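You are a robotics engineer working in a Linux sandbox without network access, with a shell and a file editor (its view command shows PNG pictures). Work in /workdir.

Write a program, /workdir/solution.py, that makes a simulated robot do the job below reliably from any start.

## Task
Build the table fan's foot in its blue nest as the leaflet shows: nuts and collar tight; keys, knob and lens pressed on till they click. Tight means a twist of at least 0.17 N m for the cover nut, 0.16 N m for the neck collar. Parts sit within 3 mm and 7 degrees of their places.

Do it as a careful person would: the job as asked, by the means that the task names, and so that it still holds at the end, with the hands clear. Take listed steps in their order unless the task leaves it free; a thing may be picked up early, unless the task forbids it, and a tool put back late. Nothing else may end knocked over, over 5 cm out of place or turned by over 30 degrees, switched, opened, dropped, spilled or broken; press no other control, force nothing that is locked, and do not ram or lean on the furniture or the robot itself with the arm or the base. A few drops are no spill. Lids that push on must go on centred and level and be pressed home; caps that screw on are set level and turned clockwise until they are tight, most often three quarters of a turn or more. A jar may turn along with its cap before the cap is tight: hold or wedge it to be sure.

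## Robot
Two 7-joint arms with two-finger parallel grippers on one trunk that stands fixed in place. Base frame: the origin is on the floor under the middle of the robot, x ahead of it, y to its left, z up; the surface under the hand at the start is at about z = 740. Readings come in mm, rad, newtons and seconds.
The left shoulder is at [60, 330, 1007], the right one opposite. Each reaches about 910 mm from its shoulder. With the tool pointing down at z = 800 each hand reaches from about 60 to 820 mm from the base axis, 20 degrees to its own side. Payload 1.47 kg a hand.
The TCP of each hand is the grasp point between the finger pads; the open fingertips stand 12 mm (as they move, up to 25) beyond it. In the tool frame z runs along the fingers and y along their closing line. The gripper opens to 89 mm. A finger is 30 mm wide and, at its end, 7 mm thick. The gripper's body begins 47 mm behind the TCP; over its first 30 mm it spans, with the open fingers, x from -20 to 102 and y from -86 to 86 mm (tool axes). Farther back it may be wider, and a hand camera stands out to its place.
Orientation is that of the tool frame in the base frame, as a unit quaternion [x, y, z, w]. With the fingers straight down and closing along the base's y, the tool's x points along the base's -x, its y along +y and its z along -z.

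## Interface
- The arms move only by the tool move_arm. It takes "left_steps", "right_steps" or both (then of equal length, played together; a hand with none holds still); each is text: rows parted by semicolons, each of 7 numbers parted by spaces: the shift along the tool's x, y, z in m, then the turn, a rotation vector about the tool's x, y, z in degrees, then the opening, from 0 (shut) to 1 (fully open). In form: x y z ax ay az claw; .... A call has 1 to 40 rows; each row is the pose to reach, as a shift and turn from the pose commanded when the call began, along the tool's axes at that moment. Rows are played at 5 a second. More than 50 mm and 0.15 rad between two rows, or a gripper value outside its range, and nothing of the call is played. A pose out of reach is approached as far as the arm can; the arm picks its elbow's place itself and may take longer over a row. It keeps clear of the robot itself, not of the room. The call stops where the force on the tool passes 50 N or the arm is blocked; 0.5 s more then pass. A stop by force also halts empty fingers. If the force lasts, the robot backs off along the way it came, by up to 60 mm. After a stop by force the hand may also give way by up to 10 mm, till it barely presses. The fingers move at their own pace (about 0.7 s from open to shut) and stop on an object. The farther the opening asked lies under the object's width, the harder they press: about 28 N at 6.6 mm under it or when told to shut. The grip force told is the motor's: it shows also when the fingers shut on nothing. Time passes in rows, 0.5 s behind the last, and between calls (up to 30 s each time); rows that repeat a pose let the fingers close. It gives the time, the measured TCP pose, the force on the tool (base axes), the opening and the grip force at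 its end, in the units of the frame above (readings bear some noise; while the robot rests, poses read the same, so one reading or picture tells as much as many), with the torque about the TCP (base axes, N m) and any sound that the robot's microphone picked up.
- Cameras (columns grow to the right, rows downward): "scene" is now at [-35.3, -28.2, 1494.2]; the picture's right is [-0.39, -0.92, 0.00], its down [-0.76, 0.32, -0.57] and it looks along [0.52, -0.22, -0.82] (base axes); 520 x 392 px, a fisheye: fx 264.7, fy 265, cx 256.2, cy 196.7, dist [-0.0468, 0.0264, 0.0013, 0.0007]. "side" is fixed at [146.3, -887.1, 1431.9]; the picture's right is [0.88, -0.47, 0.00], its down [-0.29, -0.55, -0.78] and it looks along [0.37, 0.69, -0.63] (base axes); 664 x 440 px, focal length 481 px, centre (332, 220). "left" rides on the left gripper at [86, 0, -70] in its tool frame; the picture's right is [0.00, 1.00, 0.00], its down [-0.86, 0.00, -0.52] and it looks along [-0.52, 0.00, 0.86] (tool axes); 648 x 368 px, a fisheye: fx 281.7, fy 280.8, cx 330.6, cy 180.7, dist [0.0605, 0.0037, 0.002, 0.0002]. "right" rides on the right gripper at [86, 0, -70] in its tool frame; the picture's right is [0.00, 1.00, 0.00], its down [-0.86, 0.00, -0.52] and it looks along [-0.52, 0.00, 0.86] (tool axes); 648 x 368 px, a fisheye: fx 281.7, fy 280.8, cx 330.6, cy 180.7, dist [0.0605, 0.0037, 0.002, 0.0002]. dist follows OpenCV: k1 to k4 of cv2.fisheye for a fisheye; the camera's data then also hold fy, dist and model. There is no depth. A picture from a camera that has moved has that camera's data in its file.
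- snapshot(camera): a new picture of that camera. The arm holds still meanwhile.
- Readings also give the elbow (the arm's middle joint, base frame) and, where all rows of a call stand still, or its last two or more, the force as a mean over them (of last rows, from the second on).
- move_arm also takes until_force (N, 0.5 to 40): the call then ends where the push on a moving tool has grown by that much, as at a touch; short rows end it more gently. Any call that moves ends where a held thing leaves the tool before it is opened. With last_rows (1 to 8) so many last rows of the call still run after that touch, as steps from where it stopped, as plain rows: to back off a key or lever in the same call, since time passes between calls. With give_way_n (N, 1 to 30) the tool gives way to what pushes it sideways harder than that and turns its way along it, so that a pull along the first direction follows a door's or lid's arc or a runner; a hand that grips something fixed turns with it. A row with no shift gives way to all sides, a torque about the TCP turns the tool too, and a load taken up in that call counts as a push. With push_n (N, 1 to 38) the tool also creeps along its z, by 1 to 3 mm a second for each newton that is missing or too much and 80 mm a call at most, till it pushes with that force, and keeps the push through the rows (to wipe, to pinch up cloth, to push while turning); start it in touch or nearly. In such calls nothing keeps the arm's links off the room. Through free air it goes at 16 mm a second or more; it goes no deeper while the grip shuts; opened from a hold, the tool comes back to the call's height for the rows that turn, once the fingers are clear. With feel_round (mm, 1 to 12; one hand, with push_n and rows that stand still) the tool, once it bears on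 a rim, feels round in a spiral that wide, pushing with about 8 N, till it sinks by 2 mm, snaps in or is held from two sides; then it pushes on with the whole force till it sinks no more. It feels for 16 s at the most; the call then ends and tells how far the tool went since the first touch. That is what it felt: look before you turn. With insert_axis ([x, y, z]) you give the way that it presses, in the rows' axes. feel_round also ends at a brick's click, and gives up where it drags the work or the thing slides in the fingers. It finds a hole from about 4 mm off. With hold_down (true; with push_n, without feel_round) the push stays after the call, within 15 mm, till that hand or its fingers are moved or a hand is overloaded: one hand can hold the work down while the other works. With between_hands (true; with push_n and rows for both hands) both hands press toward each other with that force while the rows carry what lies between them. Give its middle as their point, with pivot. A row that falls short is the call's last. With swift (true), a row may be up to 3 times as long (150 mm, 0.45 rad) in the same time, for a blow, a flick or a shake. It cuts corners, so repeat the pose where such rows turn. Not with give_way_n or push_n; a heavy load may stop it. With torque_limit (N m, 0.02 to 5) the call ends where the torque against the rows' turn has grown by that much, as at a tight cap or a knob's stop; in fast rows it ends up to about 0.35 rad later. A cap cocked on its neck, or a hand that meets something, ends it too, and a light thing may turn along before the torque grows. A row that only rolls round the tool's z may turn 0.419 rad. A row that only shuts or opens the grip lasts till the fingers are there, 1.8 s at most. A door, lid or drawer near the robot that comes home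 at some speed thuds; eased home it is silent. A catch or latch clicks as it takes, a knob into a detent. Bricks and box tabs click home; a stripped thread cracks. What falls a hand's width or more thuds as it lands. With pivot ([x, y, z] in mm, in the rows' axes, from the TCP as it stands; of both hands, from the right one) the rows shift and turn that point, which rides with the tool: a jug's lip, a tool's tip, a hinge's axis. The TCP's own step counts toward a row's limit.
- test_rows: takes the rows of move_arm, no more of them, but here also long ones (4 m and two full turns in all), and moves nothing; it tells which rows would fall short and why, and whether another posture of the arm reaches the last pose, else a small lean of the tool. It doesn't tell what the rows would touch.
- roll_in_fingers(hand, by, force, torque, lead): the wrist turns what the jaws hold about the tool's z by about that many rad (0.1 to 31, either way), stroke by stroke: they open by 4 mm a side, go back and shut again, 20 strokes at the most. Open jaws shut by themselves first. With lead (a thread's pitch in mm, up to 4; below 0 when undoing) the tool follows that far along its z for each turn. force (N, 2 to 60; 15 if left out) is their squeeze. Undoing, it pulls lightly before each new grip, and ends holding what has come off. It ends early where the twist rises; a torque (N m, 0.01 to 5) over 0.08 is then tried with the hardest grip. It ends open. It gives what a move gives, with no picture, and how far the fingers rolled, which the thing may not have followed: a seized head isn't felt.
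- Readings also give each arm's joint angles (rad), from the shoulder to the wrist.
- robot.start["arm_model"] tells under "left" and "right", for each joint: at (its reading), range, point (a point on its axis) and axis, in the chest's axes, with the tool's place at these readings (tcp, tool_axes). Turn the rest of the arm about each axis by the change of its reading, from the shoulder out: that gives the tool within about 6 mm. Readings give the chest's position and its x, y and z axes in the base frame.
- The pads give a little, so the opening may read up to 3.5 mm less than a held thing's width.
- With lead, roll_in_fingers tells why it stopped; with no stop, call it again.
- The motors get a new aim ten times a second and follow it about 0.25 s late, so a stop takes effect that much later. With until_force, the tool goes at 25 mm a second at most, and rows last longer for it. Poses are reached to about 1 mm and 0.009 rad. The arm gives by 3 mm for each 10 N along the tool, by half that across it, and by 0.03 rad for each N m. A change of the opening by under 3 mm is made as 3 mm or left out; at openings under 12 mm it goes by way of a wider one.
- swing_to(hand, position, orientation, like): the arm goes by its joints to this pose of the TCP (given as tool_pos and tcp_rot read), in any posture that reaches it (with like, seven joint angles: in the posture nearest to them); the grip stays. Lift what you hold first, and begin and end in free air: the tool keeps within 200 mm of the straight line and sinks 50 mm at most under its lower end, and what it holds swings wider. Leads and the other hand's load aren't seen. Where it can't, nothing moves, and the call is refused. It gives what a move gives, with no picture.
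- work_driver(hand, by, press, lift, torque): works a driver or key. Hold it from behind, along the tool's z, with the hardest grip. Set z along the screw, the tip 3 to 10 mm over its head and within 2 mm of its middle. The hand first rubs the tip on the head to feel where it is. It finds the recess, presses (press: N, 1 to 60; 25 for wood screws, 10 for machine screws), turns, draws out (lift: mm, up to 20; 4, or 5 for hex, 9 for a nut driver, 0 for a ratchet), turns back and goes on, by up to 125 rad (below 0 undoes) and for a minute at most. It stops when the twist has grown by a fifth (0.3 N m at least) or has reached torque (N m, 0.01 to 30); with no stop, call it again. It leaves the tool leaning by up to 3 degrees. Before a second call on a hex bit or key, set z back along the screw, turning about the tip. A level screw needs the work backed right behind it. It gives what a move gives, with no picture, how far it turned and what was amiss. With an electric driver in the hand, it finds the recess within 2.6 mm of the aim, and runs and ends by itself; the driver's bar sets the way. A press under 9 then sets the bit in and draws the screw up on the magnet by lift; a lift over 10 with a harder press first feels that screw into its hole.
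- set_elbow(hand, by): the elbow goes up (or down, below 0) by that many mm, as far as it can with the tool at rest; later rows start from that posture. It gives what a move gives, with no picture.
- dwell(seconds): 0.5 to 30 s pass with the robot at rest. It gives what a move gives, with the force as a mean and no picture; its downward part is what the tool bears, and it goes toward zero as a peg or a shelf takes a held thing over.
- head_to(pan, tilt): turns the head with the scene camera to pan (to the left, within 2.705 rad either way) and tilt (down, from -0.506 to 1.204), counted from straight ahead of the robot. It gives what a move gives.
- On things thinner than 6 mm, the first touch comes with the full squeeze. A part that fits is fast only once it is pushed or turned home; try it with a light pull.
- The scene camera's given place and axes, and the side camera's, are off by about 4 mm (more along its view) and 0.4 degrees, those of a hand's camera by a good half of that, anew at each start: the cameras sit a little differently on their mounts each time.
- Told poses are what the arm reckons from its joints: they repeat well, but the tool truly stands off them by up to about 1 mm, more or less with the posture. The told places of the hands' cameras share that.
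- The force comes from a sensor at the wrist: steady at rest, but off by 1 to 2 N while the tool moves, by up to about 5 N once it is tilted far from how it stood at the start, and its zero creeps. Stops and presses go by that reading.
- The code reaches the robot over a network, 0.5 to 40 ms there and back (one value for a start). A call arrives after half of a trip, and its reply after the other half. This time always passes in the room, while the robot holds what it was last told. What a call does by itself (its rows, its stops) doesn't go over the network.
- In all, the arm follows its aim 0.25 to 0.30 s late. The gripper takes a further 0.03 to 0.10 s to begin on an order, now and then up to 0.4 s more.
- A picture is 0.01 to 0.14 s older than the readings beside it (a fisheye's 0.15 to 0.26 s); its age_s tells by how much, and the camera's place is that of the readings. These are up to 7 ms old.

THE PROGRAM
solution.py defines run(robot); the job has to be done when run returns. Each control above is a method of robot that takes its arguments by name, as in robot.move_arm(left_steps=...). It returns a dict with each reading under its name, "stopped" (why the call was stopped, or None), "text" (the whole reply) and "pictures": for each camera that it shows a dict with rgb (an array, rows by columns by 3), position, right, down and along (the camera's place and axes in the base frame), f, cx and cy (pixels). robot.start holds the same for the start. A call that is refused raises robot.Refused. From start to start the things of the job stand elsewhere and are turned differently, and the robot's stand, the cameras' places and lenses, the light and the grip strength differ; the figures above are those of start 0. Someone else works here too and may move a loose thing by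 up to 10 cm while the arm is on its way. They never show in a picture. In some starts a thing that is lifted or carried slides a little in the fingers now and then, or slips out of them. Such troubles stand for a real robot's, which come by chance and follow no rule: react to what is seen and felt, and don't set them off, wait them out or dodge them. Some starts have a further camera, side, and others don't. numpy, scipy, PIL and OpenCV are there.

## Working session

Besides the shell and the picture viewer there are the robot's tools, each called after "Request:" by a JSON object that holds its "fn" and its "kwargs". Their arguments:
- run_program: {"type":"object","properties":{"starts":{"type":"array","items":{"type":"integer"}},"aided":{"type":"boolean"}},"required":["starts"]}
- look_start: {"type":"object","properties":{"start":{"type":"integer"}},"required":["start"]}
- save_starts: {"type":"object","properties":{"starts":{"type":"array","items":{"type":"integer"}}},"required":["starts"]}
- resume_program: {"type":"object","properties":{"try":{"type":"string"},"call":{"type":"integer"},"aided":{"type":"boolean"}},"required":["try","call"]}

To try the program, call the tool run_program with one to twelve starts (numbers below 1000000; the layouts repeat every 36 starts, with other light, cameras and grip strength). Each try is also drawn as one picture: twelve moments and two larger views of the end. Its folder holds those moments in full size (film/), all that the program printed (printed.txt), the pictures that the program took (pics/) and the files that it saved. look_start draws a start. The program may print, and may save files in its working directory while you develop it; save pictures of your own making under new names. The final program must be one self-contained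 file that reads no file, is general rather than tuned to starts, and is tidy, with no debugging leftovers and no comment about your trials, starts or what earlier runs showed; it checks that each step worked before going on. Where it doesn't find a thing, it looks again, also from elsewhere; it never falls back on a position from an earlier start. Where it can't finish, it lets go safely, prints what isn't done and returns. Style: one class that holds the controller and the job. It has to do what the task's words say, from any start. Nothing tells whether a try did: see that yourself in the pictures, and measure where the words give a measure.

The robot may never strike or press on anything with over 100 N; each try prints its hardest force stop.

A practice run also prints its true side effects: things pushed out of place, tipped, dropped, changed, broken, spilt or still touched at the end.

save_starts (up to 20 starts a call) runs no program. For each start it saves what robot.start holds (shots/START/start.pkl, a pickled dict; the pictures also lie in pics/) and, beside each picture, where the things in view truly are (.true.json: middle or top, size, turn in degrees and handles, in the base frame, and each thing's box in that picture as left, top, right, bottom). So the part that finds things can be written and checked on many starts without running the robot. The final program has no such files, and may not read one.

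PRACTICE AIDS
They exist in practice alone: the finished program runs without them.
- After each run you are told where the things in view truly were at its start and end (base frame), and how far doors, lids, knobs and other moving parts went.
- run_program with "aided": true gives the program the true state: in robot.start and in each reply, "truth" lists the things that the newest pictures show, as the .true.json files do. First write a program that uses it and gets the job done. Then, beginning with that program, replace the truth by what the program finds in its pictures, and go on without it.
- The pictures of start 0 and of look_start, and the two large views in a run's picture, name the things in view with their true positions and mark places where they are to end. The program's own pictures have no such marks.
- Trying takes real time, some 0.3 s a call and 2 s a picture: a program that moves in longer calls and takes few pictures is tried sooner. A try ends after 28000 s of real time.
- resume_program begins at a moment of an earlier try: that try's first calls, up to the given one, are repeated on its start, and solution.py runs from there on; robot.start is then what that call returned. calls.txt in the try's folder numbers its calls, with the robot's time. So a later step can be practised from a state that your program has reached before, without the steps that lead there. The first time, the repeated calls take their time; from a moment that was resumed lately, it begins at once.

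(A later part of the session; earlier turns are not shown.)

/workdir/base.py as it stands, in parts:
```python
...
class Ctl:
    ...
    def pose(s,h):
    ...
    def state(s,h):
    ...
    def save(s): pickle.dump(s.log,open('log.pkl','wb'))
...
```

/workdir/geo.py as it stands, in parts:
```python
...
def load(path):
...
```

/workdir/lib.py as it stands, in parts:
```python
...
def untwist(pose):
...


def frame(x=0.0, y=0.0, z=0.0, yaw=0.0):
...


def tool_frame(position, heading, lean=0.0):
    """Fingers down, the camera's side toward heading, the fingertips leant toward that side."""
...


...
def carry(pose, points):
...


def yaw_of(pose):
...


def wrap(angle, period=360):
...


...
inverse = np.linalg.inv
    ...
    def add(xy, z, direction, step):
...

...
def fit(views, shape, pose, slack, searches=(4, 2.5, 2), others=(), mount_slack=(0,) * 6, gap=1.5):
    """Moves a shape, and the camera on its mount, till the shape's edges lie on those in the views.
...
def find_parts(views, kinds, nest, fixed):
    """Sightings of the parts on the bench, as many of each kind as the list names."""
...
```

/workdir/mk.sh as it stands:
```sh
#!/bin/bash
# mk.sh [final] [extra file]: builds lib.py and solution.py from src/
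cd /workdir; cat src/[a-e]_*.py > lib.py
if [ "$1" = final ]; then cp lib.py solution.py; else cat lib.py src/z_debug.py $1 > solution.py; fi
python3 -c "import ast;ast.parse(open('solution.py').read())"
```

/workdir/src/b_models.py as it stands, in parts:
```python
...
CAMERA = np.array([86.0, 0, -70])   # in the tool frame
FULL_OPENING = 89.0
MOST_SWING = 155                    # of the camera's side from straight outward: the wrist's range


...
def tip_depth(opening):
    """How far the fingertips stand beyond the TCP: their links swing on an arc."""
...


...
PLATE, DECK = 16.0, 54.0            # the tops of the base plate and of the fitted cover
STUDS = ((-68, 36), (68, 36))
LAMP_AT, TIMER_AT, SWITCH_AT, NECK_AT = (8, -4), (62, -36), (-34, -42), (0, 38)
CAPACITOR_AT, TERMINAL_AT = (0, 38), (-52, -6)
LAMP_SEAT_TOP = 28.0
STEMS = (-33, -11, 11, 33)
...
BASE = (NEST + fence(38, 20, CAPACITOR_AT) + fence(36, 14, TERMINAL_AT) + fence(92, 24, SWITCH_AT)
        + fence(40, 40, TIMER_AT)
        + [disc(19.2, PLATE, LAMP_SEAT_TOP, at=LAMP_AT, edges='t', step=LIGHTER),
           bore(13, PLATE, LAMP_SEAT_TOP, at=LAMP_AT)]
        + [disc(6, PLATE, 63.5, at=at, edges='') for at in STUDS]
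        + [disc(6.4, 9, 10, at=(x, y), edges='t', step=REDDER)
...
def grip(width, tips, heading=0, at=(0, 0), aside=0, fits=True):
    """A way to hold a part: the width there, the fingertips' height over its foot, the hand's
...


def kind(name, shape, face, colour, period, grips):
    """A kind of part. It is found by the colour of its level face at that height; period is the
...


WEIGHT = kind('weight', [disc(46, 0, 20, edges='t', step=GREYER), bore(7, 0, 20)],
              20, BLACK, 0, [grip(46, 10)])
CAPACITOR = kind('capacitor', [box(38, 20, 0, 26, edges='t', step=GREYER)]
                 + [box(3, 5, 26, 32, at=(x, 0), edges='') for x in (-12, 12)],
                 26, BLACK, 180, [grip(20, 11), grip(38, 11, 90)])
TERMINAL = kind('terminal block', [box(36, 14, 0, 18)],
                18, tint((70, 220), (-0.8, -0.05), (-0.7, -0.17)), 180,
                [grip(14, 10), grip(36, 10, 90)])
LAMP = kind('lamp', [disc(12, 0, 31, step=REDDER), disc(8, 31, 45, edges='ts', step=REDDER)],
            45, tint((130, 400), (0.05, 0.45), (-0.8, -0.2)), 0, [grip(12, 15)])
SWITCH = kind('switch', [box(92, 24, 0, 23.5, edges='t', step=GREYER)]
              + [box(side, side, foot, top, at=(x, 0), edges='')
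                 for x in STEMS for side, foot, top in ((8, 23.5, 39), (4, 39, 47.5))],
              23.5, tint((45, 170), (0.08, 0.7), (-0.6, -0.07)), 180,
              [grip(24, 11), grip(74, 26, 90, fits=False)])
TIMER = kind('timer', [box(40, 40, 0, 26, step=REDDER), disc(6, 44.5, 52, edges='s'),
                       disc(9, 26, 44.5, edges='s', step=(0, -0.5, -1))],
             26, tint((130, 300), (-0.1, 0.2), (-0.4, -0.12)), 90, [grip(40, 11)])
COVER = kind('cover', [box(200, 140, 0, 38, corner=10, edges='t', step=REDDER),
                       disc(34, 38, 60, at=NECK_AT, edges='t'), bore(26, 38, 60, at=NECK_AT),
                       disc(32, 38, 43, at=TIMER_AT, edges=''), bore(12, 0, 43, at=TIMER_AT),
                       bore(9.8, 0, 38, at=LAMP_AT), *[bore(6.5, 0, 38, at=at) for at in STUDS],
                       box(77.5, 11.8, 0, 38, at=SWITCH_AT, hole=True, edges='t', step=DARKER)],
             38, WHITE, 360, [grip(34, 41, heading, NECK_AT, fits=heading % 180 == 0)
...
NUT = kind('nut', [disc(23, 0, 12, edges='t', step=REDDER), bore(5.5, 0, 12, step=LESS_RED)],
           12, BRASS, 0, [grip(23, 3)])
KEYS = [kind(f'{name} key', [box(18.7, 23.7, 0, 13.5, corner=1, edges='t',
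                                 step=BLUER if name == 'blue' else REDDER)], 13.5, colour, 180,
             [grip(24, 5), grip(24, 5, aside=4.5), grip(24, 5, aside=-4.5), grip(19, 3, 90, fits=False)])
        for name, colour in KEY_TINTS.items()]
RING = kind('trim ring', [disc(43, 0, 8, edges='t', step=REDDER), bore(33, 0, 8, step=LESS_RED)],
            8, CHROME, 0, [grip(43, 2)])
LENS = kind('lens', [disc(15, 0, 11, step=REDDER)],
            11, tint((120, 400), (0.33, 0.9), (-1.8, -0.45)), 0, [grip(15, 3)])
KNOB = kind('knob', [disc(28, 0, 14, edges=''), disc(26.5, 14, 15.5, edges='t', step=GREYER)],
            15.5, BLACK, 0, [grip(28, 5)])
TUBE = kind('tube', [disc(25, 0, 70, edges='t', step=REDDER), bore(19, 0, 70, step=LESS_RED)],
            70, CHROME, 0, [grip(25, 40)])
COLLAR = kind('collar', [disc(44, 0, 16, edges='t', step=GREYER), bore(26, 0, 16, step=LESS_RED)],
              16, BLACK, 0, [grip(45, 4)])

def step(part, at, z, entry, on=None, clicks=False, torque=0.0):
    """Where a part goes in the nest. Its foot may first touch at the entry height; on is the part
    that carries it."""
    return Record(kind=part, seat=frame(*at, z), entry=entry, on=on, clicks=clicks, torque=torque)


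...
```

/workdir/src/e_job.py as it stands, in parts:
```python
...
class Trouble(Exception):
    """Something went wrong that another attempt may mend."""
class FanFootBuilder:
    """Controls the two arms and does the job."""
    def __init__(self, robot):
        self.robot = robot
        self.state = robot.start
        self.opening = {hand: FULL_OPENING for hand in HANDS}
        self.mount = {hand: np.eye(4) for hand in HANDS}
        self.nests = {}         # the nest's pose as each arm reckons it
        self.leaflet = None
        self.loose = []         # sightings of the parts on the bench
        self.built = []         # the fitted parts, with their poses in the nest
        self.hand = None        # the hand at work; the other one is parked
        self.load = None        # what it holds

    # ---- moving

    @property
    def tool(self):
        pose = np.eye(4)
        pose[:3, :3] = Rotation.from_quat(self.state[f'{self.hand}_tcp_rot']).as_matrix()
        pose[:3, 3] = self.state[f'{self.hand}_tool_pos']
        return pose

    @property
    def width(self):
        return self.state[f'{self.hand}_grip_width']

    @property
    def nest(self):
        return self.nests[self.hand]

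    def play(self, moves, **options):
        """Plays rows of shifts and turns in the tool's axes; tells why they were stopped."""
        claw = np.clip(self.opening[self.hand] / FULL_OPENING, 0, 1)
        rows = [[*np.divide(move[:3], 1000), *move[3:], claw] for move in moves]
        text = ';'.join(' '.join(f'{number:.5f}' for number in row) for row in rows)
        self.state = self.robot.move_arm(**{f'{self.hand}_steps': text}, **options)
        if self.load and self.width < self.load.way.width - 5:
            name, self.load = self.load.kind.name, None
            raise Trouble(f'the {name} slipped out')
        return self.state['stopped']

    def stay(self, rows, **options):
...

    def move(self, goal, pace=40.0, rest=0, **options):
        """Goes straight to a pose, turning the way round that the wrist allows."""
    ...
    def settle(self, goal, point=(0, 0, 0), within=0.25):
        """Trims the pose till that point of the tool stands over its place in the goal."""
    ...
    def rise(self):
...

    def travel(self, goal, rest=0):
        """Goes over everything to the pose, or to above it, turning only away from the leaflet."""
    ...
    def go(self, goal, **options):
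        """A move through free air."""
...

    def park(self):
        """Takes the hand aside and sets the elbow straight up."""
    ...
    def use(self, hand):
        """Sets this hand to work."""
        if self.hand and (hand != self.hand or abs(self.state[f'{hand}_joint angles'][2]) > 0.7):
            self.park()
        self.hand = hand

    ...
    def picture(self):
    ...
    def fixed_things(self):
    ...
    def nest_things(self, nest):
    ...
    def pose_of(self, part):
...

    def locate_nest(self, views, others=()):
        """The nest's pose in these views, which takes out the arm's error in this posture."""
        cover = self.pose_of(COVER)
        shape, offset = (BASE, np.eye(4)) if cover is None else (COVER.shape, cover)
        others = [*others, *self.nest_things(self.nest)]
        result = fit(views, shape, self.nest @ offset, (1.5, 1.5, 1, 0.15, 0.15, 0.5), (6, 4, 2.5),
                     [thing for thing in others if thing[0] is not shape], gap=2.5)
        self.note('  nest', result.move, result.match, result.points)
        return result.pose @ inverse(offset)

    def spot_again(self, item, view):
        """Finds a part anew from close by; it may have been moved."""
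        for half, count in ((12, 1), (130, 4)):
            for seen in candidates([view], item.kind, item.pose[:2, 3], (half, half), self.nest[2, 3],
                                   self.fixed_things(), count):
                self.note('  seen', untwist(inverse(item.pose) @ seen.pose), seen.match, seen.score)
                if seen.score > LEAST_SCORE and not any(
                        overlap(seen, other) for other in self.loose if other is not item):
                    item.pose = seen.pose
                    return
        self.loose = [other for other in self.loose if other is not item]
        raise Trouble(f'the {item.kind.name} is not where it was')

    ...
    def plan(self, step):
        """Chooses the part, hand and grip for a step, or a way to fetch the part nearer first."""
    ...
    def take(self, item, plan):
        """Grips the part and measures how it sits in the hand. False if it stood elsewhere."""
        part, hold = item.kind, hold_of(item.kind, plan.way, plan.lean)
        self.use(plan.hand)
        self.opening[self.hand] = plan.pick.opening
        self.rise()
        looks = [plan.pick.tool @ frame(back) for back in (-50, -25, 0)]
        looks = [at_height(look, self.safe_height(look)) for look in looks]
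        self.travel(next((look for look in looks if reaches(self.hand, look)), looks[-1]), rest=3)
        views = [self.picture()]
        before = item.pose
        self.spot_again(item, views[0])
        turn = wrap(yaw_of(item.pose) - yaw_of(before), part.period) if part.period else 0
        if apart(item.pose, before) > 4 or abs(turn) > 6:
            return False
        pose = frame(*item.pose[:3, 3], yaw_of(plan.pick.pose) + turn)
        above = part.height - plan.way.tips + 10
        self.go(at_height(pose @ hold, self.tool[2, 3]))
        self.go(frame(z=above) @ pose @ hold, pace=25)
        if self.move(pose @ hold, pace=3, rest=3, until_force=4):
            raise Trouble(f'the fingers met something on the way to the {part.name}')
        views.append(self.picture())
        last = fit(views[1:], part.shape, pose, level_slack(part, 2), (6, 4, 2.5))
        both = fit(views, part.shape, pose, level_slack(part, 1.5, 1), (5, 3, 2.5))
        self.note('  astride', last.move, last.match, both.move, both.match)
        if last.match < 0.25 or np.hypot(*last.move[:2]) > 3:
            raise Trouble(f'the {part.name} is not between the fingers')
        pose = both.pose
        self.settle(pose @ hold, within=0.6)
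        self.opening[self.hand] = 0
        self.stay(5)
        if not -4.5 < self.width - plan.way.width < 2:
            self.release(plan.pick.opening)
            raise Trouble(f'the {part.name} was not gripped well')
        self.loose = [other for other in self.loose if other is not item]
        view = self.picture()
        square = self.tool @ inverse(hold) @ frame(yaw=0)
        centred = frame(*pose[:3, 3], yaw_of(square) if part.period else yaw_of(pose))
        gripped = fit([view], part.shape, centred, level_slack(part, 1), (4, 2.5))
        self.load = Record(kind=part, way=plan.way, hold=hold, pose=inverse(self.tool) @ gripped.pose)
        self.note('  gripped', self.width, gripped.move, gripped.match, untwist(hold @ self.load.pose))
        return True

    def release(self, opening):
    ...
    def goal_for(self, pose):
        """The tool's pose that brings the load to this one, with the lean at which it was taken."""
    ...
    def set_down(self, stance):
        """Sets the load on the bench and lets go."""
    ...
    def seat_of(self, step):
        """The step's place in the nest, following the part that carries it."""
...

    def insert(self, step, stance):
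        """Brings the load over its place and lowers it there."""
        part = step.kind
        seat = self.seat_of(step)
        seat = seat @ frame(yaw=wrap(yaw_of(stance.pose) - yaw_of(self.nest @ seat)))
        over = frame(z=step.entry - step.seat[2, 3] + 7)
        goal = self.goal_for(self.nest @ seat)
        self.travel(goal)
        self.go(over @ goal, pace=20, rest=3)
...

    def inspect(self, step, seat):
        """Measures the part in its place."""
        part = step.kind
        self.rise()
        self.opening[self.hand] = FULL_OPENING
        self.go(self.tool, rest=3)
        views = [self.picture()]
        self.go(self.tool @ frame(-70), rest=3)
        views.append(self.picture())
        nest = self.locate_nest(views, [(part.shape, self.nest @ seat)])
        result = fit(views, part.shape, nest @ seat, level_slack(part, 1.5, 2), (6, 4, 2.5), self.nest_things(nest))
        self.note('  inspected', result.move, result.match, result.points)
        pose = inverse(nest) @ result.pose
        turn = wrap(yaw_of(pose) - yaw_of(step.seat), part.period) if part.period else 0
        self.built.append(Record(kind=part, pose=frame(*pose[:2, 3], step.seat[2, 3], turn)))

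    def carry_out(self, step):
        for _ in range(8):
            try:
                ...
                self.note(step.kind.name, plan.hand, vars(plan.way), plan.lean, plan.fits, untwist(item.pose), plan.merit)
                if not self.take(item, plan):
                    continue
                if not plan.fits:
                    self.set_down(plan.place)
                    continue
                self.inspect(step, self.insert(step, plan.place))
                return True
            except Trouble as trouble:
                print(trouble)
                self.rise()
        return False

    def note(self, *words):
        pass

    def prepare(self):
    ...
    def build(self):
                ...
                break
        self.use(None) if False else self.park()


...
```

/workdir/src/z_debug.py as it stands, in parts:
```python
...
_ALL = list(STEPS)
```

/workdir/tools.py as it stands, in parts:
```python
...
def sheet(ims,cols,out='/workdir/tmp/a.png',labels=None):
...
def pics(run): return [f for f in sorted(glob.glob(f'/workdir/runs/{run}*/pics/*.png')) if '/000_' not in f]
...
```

View /workdir/tmp/a.png

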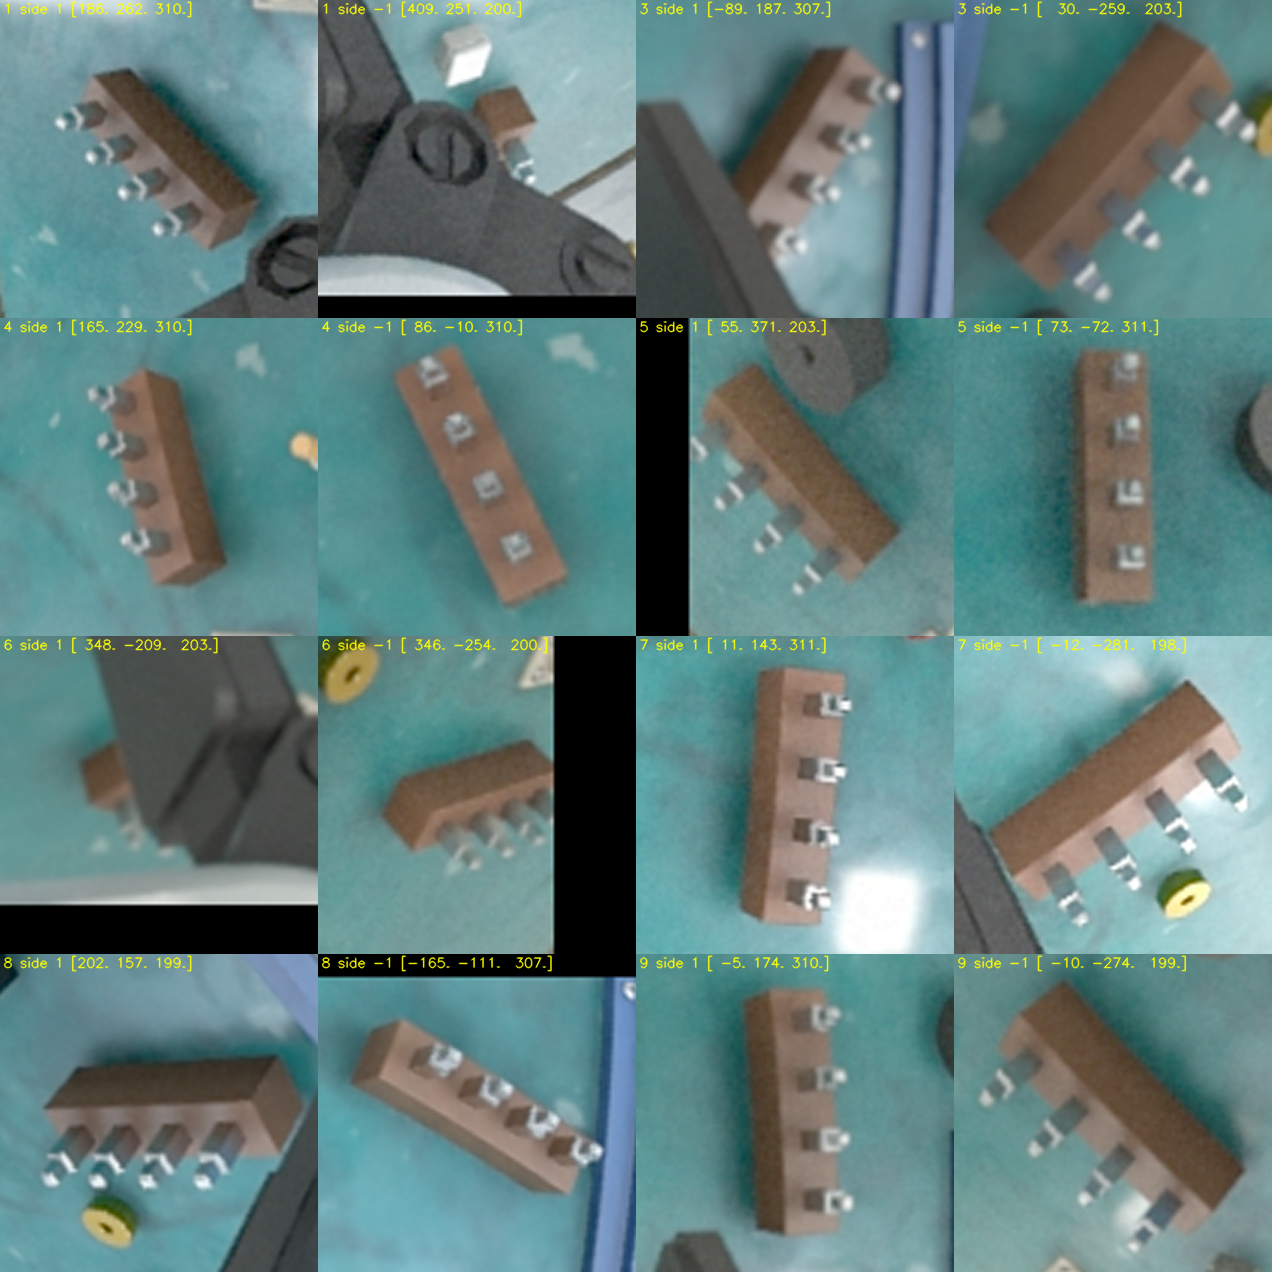

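```bash
cd /workdir && for r in runs/00[3-7]_start0; do echo $r; ls $r/pics/*.png | wc -l; ls $r | tr '\n' ' '; done; python3 - <<'EOF'
from tools import *
P=pics('003')+pics('004')
print(len(P))
sheet([cv2.resize(np.array(Image.open(f).convert('RGB')),(216,123),interpolation=cv2.INTER_AREA) for f in P[:48]],6,labels=[f.split('/')[-3][:3]+'/'+f.split('/')[-1] for f in P])
EOF
```

```text
runs/003_start0
7
calls.txt film film.png pics printed.txt solution.py runs/004_start0
24
calls.txt film film.png pics printed.txt solution.py runs/005_start0
79
calls.txt film film.png log.pkl pics printed.txt solution.py runs/006_start0
29
calls.txt film film.png log.pkl pics printed.txt solution.py runs/007_start0
91
calls.txt film film.png log.pkl pics printed.txt solution.py 23
```

View /workdir/tmp/a.png

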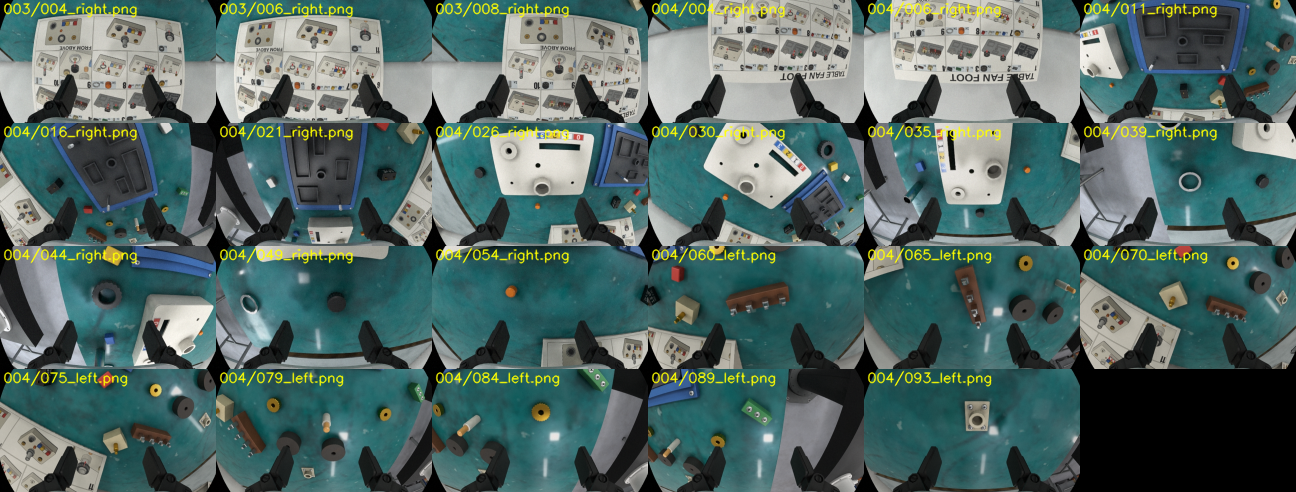

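```bash
cd /workdir && python3 - <<'EOF'
from tools import *
a=np.array(Image.open('runs/003_start0/pics/006_right.png').convert('RGB'))[::-1,::-1][:,60:590]
b=np.array(Image.open('runs/004_start0/pics/006_right.png').convert('RGB'))[::-1,::-1][100:,60:590]
m=np.vstack([b,a[:330]])
Image.fromarray(cv2.resize(m,None,fx=2.2,fy=2.2,interpolation=cv2.INTER_CUBIC)).save('tmp/a.png')
EOF
```

```text
(no output)
```

View /workdir/tmp/a.png

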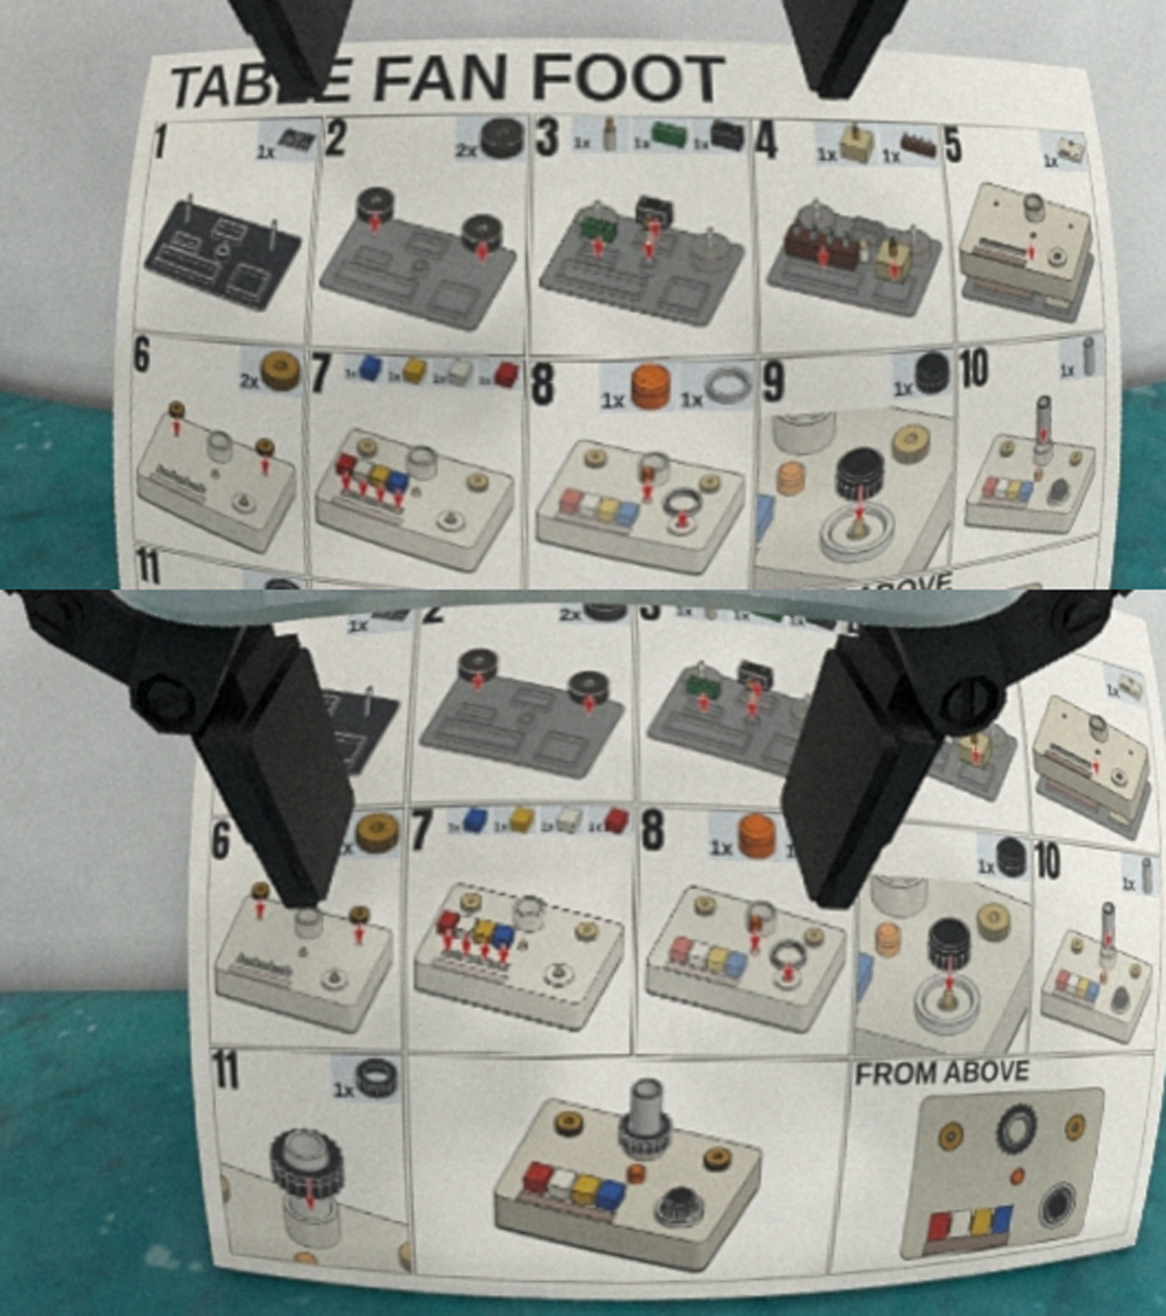

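```bash
cd /workdir
python3 - <<'EOF'
import re
p='src/b_models.py'; s=open(p).read()
i=s.index('def step(part')
s=s[:i]+'''def step(part, at, z, entry, caught=None, on=None, clicks=False, torque=0.0, pitch=0.0):
    """Where a part goes in the nest; on is the part that carries it. Its foot may first touch at
    the entry height, and has found its way in once it is lower than caught."""
    return Record(kind=part, seat=frame(*at, z), entry=entry, caught=caught or z + 2, on=on,
                  clicks=clicks, torque=torque, pitch=pitch)


STEPS = [*[step(WEIGHT, at, PLATE, 63.5) for at in STUDS],
         step(CAPACITOR, CAPACITOR_AT, PLATE, 24), step(TERMINAL, TERMINAL_AT, PLATE, 24),
         step(LAMP, LAMP_AT, PLATE, LAMP_SEAT_TOP),
         step(SWITCH, SWITCH_AT, PLATE, 24), step(TIMER, TIMER_AT, PLATE, 24),
         step(COVER, (0, 0), PLATE, 45),
         *[step(NUT, at, DECK, 63.5, 61.5, torque=0.17, pitch=1.0) for at in STUDS],
         *[step(key, np.add(SWITCH_AT, (x, 0)), 55.5, 63.5, 60.5, SWITCH, clicks=True)
           for key, x in zip(KEYS, STEMS)],
         step(RING, TIMER_AT, DECK, 60), step(LENS, LAMP_AT, DECK, 62, 59, clicks=True),
         step(KNOB, TIMER_AT, 60.5, 69, 66, TIMER, clicks=True),
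         step(TUBE, NECK_AT, DECK, 76),
         step(COLLAR, NECK_AT, 67, 124, 73.3, torque=0.16, pitch=1.5)]
'''
s=s.replace("FULL_OPENING = 89.0\n","FULL_OPENING = 89.0\nGIVE = np.array([0.15, 0.15, 0.3])  # mm for each newton on the tool, along its axes\n")
open(p,'w').write(s)

p='src/e_job.py'; s=open(p).read()
s=s.replace("""        self.load = None        # what it holds
""","""        self.load = None        # what it holds
        self.clicked = False    # whether the load was heard to snap home
""")
s=s.replace("""    @property
    def nest(self):""","""    @property
    def force(self):
        \"\"\"The force on the tool, in its own axes.\"\"\"
        return self.tool[:3, :3].T @ self.state[f'{self.hand}_contact_force']

    @property
    def nest(self):""")
s=s.replace("""        if self.load and self.width <""","""        self.clicked |= 'snap' in self.state['text']
        if self.load and self.width <""")
s=s.replace("""    @property
    def ceiling(self):""","""    def push(self, force, idle):
        \"\"\"Pushes straight down with that force; idle is what the sensor reads in free air.\"\"\"
        self.play([[*((self.force - idle) * GIVE)[:2], 0, 0, 0, 0]] * 4, push_n=force)

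    def ease(self, idle):
        \"\"\"Takes the strain off the tool.\"\"\"
        for _ in range(4):
            if np.linalg.norm(self.force - idle) > 2.5:
                self.play([[*((self.force - idle) * GIVE), 0, 0, 0]] * 3)

    @property
    def ceiling(self):""")
a=s.index("    def locate_nest"); b=s.index("    def spot_again")
s=s[:a]+'''    def locate_nest(self, views, others=()):
        """The nest's pose in these views, which takes out the arm's error in this posture."""
        cover = self.pose_of(COVER)
        shape, offset = (BASE, np.eye(4)) if cover is None else (COVER.shape, cover)
        others = [*others, *self.nest_things(self.nest)]
        result = fit(views, shape, self.nest @ offset, (1.5, 1.5, 1, 0.15, 0.15, 0.5), (6, 4, 2.5),
                     [thing for thing in others if thing[0] is not shape], gap=2.5)
        self.note('  nest', result.move, result.match, result.points)
        return result.pose @ inverse(offset)

'''+s[b:]
s=s.replace("if last.match < 0.25 or np.hypot(*last.move[:2]) > 3:","if last.match < 0.12 or np.hypot(*last.move[:2]) > 3:")
s=s.replace("square = self.tool @ inverse(hold) @ frame(yaw=0)","square = self.tool @ inverse(hold)")
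a=s.index("    def insert"); b=s.index("    def inspect")
s=s[:a]+'''    def rise_over(self, goal):
        """How much higher the tool stands than the goal."""
        return self.tool[2, 3] - goal[2, 3]

    def lower(self, step, goal, idle):
        """Lowers the load till it has found its way in, feeling round where it bears on a rim."""
        def caught(word):
            self.note('  ' + word, untwist(inverse(goal) @ self.tool), self.force - idle)
            return self.clicked or self.rise_over(goal) < step.caught - step.seat[2, 3]

        self.move(frame(z=-4) @ goal, pace=1.5, until_force=5)
        for radius in (2, 3, 4):
            if caught('lowered'):
                return
            self.push(8, idle)
            self.push(8, idle)
            if caught('pushed'):
                return
            self.stay(2, push_n=10, feel_round=radius)
            self.ease(idle)
        if not caught('felt'):
            raise Trouble(f'the {step.kind.name} did not go in')

    def press(self, most, idle):
        """Presses ever harder, up to that force, till the click is heard."""
        for force in np.linspace(8, most, most // 5):
            if not self.clicked:
                self.push(force, idle)
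                self.note('  press', force, self.tool[2, 3], self.force - idle, self.clicked)
        self.ease(idle)

    def click(self, step, pose, opening, idle):
        """Presses the part home: in the grip, and if that won't do, with the shut fingertips."""
        self.press(24, idle)
        self.release(opening)
        if not self.clicked:
            top = tool_frame(carry(pose, [0, 0, step.kind.height + tip_depth(0)]), yaw_of(self.tool))
            self.go(frame(z=14) @ top, pace=4)
            self.release(0)
            self.settle(frame(z=6) @ top)
            self.move(frame(z=-3) @ top, pace=1, until_force=4)
            self.press(38, idle)

    def screw(self, step, goal):
        """Turns the part down its thread till it is tight."""
        self.load = None
        for _ in range(4):
            self.state = self.robot.roll_in_fingers(hand=self.hand, by=25, force=20,
                                                    torque=1.35 * step.torque, lead=step.pitch)
            self.note('  rolled', untwist(inverse(goal) @ self.tool), self.state['text'], self.state['stopped'])
            if 'twist' in self.state['text']:
                break

    def insert(self, step, stance, nest):
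        """Brings the load over its place, lowers it there and makes it fast."""
        part = step.kind
        seat = self.seat_of(step)
        seat = seat @ frame(yaw=wrap(yaw_of(stance.pose) - yaw_of(nest @ seat)))
        over = frame(z=step.entry - step.seat[2, 3] + 8)
        goal = self.goal_for(nest @ seat)
        self.travel(goal)
        self.go(frame(z=15) @ over @ goal, pace=20)
        self.go(over @ goal, pace=4, rest=3, until_force=5)
        view = self.picture()
        now = fit([view], part.shape, self.tool @ self.load.pose, (1.5, 1.5, 0, 0, 0, 2 * bool(part.period)), (5, 3, 2.5))
        self.note('  in hand', self.width, now.move, now.match)
        if part is not COVER:
            nest = self.locate_nest([view], [(part.shape, self.tool @ self.load.pose)])
        goal = self.goal_for(nest @ seat)
        self.settle(over @ goal, self.load.pose[:3, 3])
        idle, self.clicked = self.force, False
        self.lower(step, goal, idle)
        self.ease(idle)
        if step.clicks:
            self.click(step, nest @ seat, stance.opening, idle)
            self.note('  clicked', self.clicked, {k: v for k, v in self.state.items() if 'left' not in k and 'right' not in k and 'chest' not in k and k != 'text'})
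        else:
            if step.torque:
                self.screw(step, goal)
            self.release(stance.opening)
        return seat

'''+s[b:]
s=s.replace("""        turn = wrap(yaw_of(pose) - yaw_of(step.seat), part.period) if part.period else 0
        self.built.append(Record(kind=part, pose=frame(*pose[:2, 3], step.seat[2, 3], turn)))
""","""        turn = wrap(yaw_of(pose) - yaw_of(step.seat), part.period) if part.period else 0
        self.built.append(Record(kind=part, pose=step.seat if part is COVER else frame(*pose[:2, 3], step.seat[2, 3], turn)))
""")
s=s.replace("""        nest = self.locate_nest(views, [(part.shape, self.nest @ seat)])
""","""        nest = self.nest if part is COVER else self.locate_nest(views, [(part.shape, self.nest @ seat)])
""")
s=s.replace("""                if not self.take(item, plan):
                    continue
""","""                self.use(plan.hand)
                nest = self.nest
                if step.kind is COVER and plan.fits:
                    self.opening[self.hand] = FULL_OPENING
                    self.travel(plan.place.tool, rest=3)
                    nest = self.locate_nest([self.picture()])
                if not self.take(item, plan):
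                    continue
""")
s=s.replace("self.inspect(step, self.insert(step, plan.place))","self.inspect(step, self.insert(step, plan.place, nest))")
s=s.replace("""                print(trouble)
                self.rise()
""","""                print(trouble)
                self.note('TROUBLE', trouble)
                self.picture()
                self.rise()
                if self.load:
                    self.set_down(plan.pick)
""")
s=s.replace("""        self.use(plan.hand)
        self.opening[self.hand] = plan.pick.opening
""","""        self.opening[self.hand] = plan.pick.opening
""")
s=s.replace("self.use(None) if False else self.park()","self.park()")
open(p,'w').write(s)
EOF
cat > tmp/x2.py <<'EOF'

STEPS[:] = [_ALL[i] for i in (4, 5, 6, 7, 10, 11, 12, 13, 15, 16)]
_ts, _sa = FanFootBuilder.take_stock, FanFootBuilder.spot_again
def _take_stock(self, views):
    self.loose = find_parts(views, [s.kind for s in _ALL], self.nest, self.fixed_things())[0]
    it = next(i for i in self.loose if i.kind is SWITCH)
    want = -167 if abs(it.pose[1, 3] - 278) < 10 else -81 + 180
    if abs(wrap(yaw_of(it.pose) - want)) > 90: it.pose = it.pose @ frame(yaw=180)
    SWITCH.period = 360
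def _spot(self, item, view):
    before = item.pose; _sa(self, item, view)
    if item.kind is SWITCH and abs(wrap(yaw_of(item.pose) - yaw_of(before))) > 90: item.pose = item.pose @ frame(yaw=180)
SWITCH.grips += [grip(24, 11, 180), grip(74, 26, 270, fits=False)]
FanFootBuilder.take_stock, FanFootBuilder.spot_again = _take_stock, _spot
EOF
./mk.sh tmp/x2.py
```

```text
(no output)
```

Request:
{"fn": "run_program", "kwargs": {"starts": [2,12]}}

```text
start 2: the program ran to its end; ended at 686 s after 458 calls; force stops 0; side effects: none; picture: runs/012_start2/film.png
truly, at the start (base frame, mm): iron weight middle [390.0, 356.0, 750.0], turned 91.0 degrees; iron weight middle [617.0, 187.0, 750.0], turned 177.0 degrees; run capacitor middle [531.0, 427.0, 756.0], turned -162.0 degrees; terminal block middle [352.0, -100.0, 749.0], turned -36.0 degrees; speed switch middle [440.0, 278.0, 764.0], turned -167.0 degrees; clockwork timer middle [687.0, 314.0, 766.0], turned 9.0 degrees; pilot lamp middle [410.0, 197.0, 763.0], turned 90.0 degrees; top cover middle [587.0, -358.0, 770.0], turned 85.0 degrees; trim ring middle [426.0, -442.0, 744.0], turned -62.0 degrees; neck tube middle [425.0, -259.0, 775.0], turned 177.0 degrees; cover nut middle [466.0, 185.0, 746.0], turned -22.0 degrees; cover nut middle [587.0, 496.0, 746.0], turned -45.0 degrees; piano key middle [356.0, -48.0, 747.0], turned 35.0 degrees; piano key middle [559.0, 183.0, 747.0], turned -108.0 degrees; piano key middle [461.0, -304.0, 747.0], turned -98.0 degrees; piano key middle [489.0, 229.0, 747.0], turned -87.0 degrees
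truly, at the end (base frame, mm): iron weight middle [390.0, 356.0, 750.0], turned 91.0 degrees; iron weight middle [617.0, 187.0, 750.0], turned 177.0 degrees; run capacitor middle [531.0, 427.0, 756.0], turned -162.0 degrees; terminal block middle [352.0, -100.0, 749.0], turned -36.0 degrees; speed switch middle [443.0, 34.0, 780.0], turned -90.0 degrees; clockwork timer middle [449.0, -63.0, 782.0], turned -90.0 degrees; pilot lamp middle [481.0, -8.0, 779.0], turned 67.0 degrees; top cover middle [485.0, -1.0, 786.0], turned -90.0 degrees; trim ring middle [426.0, -442.0, 744.0], turned -62.0 degrees; neck tube middle [425.0, -259.0, 775.0], turned 177.0 degrees; cover nut middle [466.0, 185.0, 746.0], turned -22.0 degrees; cover nut middle [587.0, 496.0, 746.0], turned -45.0 degrees; piano key middle [444.0, 67.0, 803.0], turned 90.0 degrees; piano key middle [444.0, 45.0, 803.0], turned -91.0 degrees; piano key middle [443.0, 23.0, 803.0], turned -91.0 degrees; piano key middle [443.0, 1.0, 803.0], turned -90.0 degrees
built 10 real 762 cpu 23

start 12: the program ran to its end; ended at 747 s after 513 calls; force stops 0; side effects: none; picture: runs/012_start12/film.png
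truly, at the start (base frame, mm): iron weight middle [402.0, 342.0, 750.0], turned -114.0 degrees; iron weight middle [747.0, 361.0, 750.0], turned 11.0 degrees; run capacitor middle [525.0, 325.0, 756.0], turned 135.0 degrees; terminal block middle [408.0, 440.0, 749.0], turned 118.0 degrees; speed switch middle [755.0, 44.0, 764.0], turned -81.0 degrees; clockwork timer middle [728.0, 139.0, 766.0], turned 167.0 degrees; pilot lamp middle [435.0, 283.0, 763.0], turned 72.0 degrees; top cover middle [670.0, -238.0, 770.0], turned -90.0 degrees; trim ring middle [420.0, -331.0, 744.0], turned 93.0 degrees; neck tube middle [554.0, -242.0, 775.0], turned -16.0 degrees; cover nut middle [705.0, 279.0, 746.0], turned 54.0 degrees; cover nut middle [503.0, 479.0, 746.0], turned 151.0 degrees; piano key middle [649.0, -69.0, 747.0], turned 138.0 degrees; piano key middle [505.0, -119.0, 747.0], turned 34.0 degrees; piano key middle [389.0, 66.0, 747.0], turned -41.0 degrees; piano key middle [451.0, -145.0, 747.0], turned -124.0 degrees
truly, at the end (base frame, mm): iron weight middle [402.0, 342.0, 750.0], turned -114.0 degrees; iron weight middle [747.0, 361.0, 750.0], turned 11.0 degrees; run capacitor middle [525.0, 325.0, 756.0], turned 135.0 degrees; terminal block middle [408.0, 440.0, 749.0], turned 118.0 degrees; speed switch middle [493.0, 84.0, 780.0], turned 90.0 degrees; clockwork timer middle [499.0, -12.0, 782.0], turned -90.0 degrees; pilot lamp middle [531.0, 42.0, 779.0], turned 50.0 degrees; top cover middle [536.0, 51.0, 786.0], turned -90.0 degrees; trim ring middle [420.0, -331.0, 744.0], turned 93.0 degrees; neck tube middle [554.0, -242.0, 775.0], turned -16.0 degrees; cover nut middle [705.0, 279.0, 746.0], turned 54.0 degrees; cover nut middle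 [503.0, 479.0, 746.0], turned 151.0 degrees; piano key middle [493.0, 117.0, 802.0], turned -90.0 degrees; piano key middle [493.0, 95.0, 802.0], turned 90.0 degrees; piano key middle [493.0, 73.0, 802.0], turned -90.0 degrees; piano key middle [493.0, 51.0, 802.0], turned -90.0 degrees
built 10 real 935 cpu 24
```

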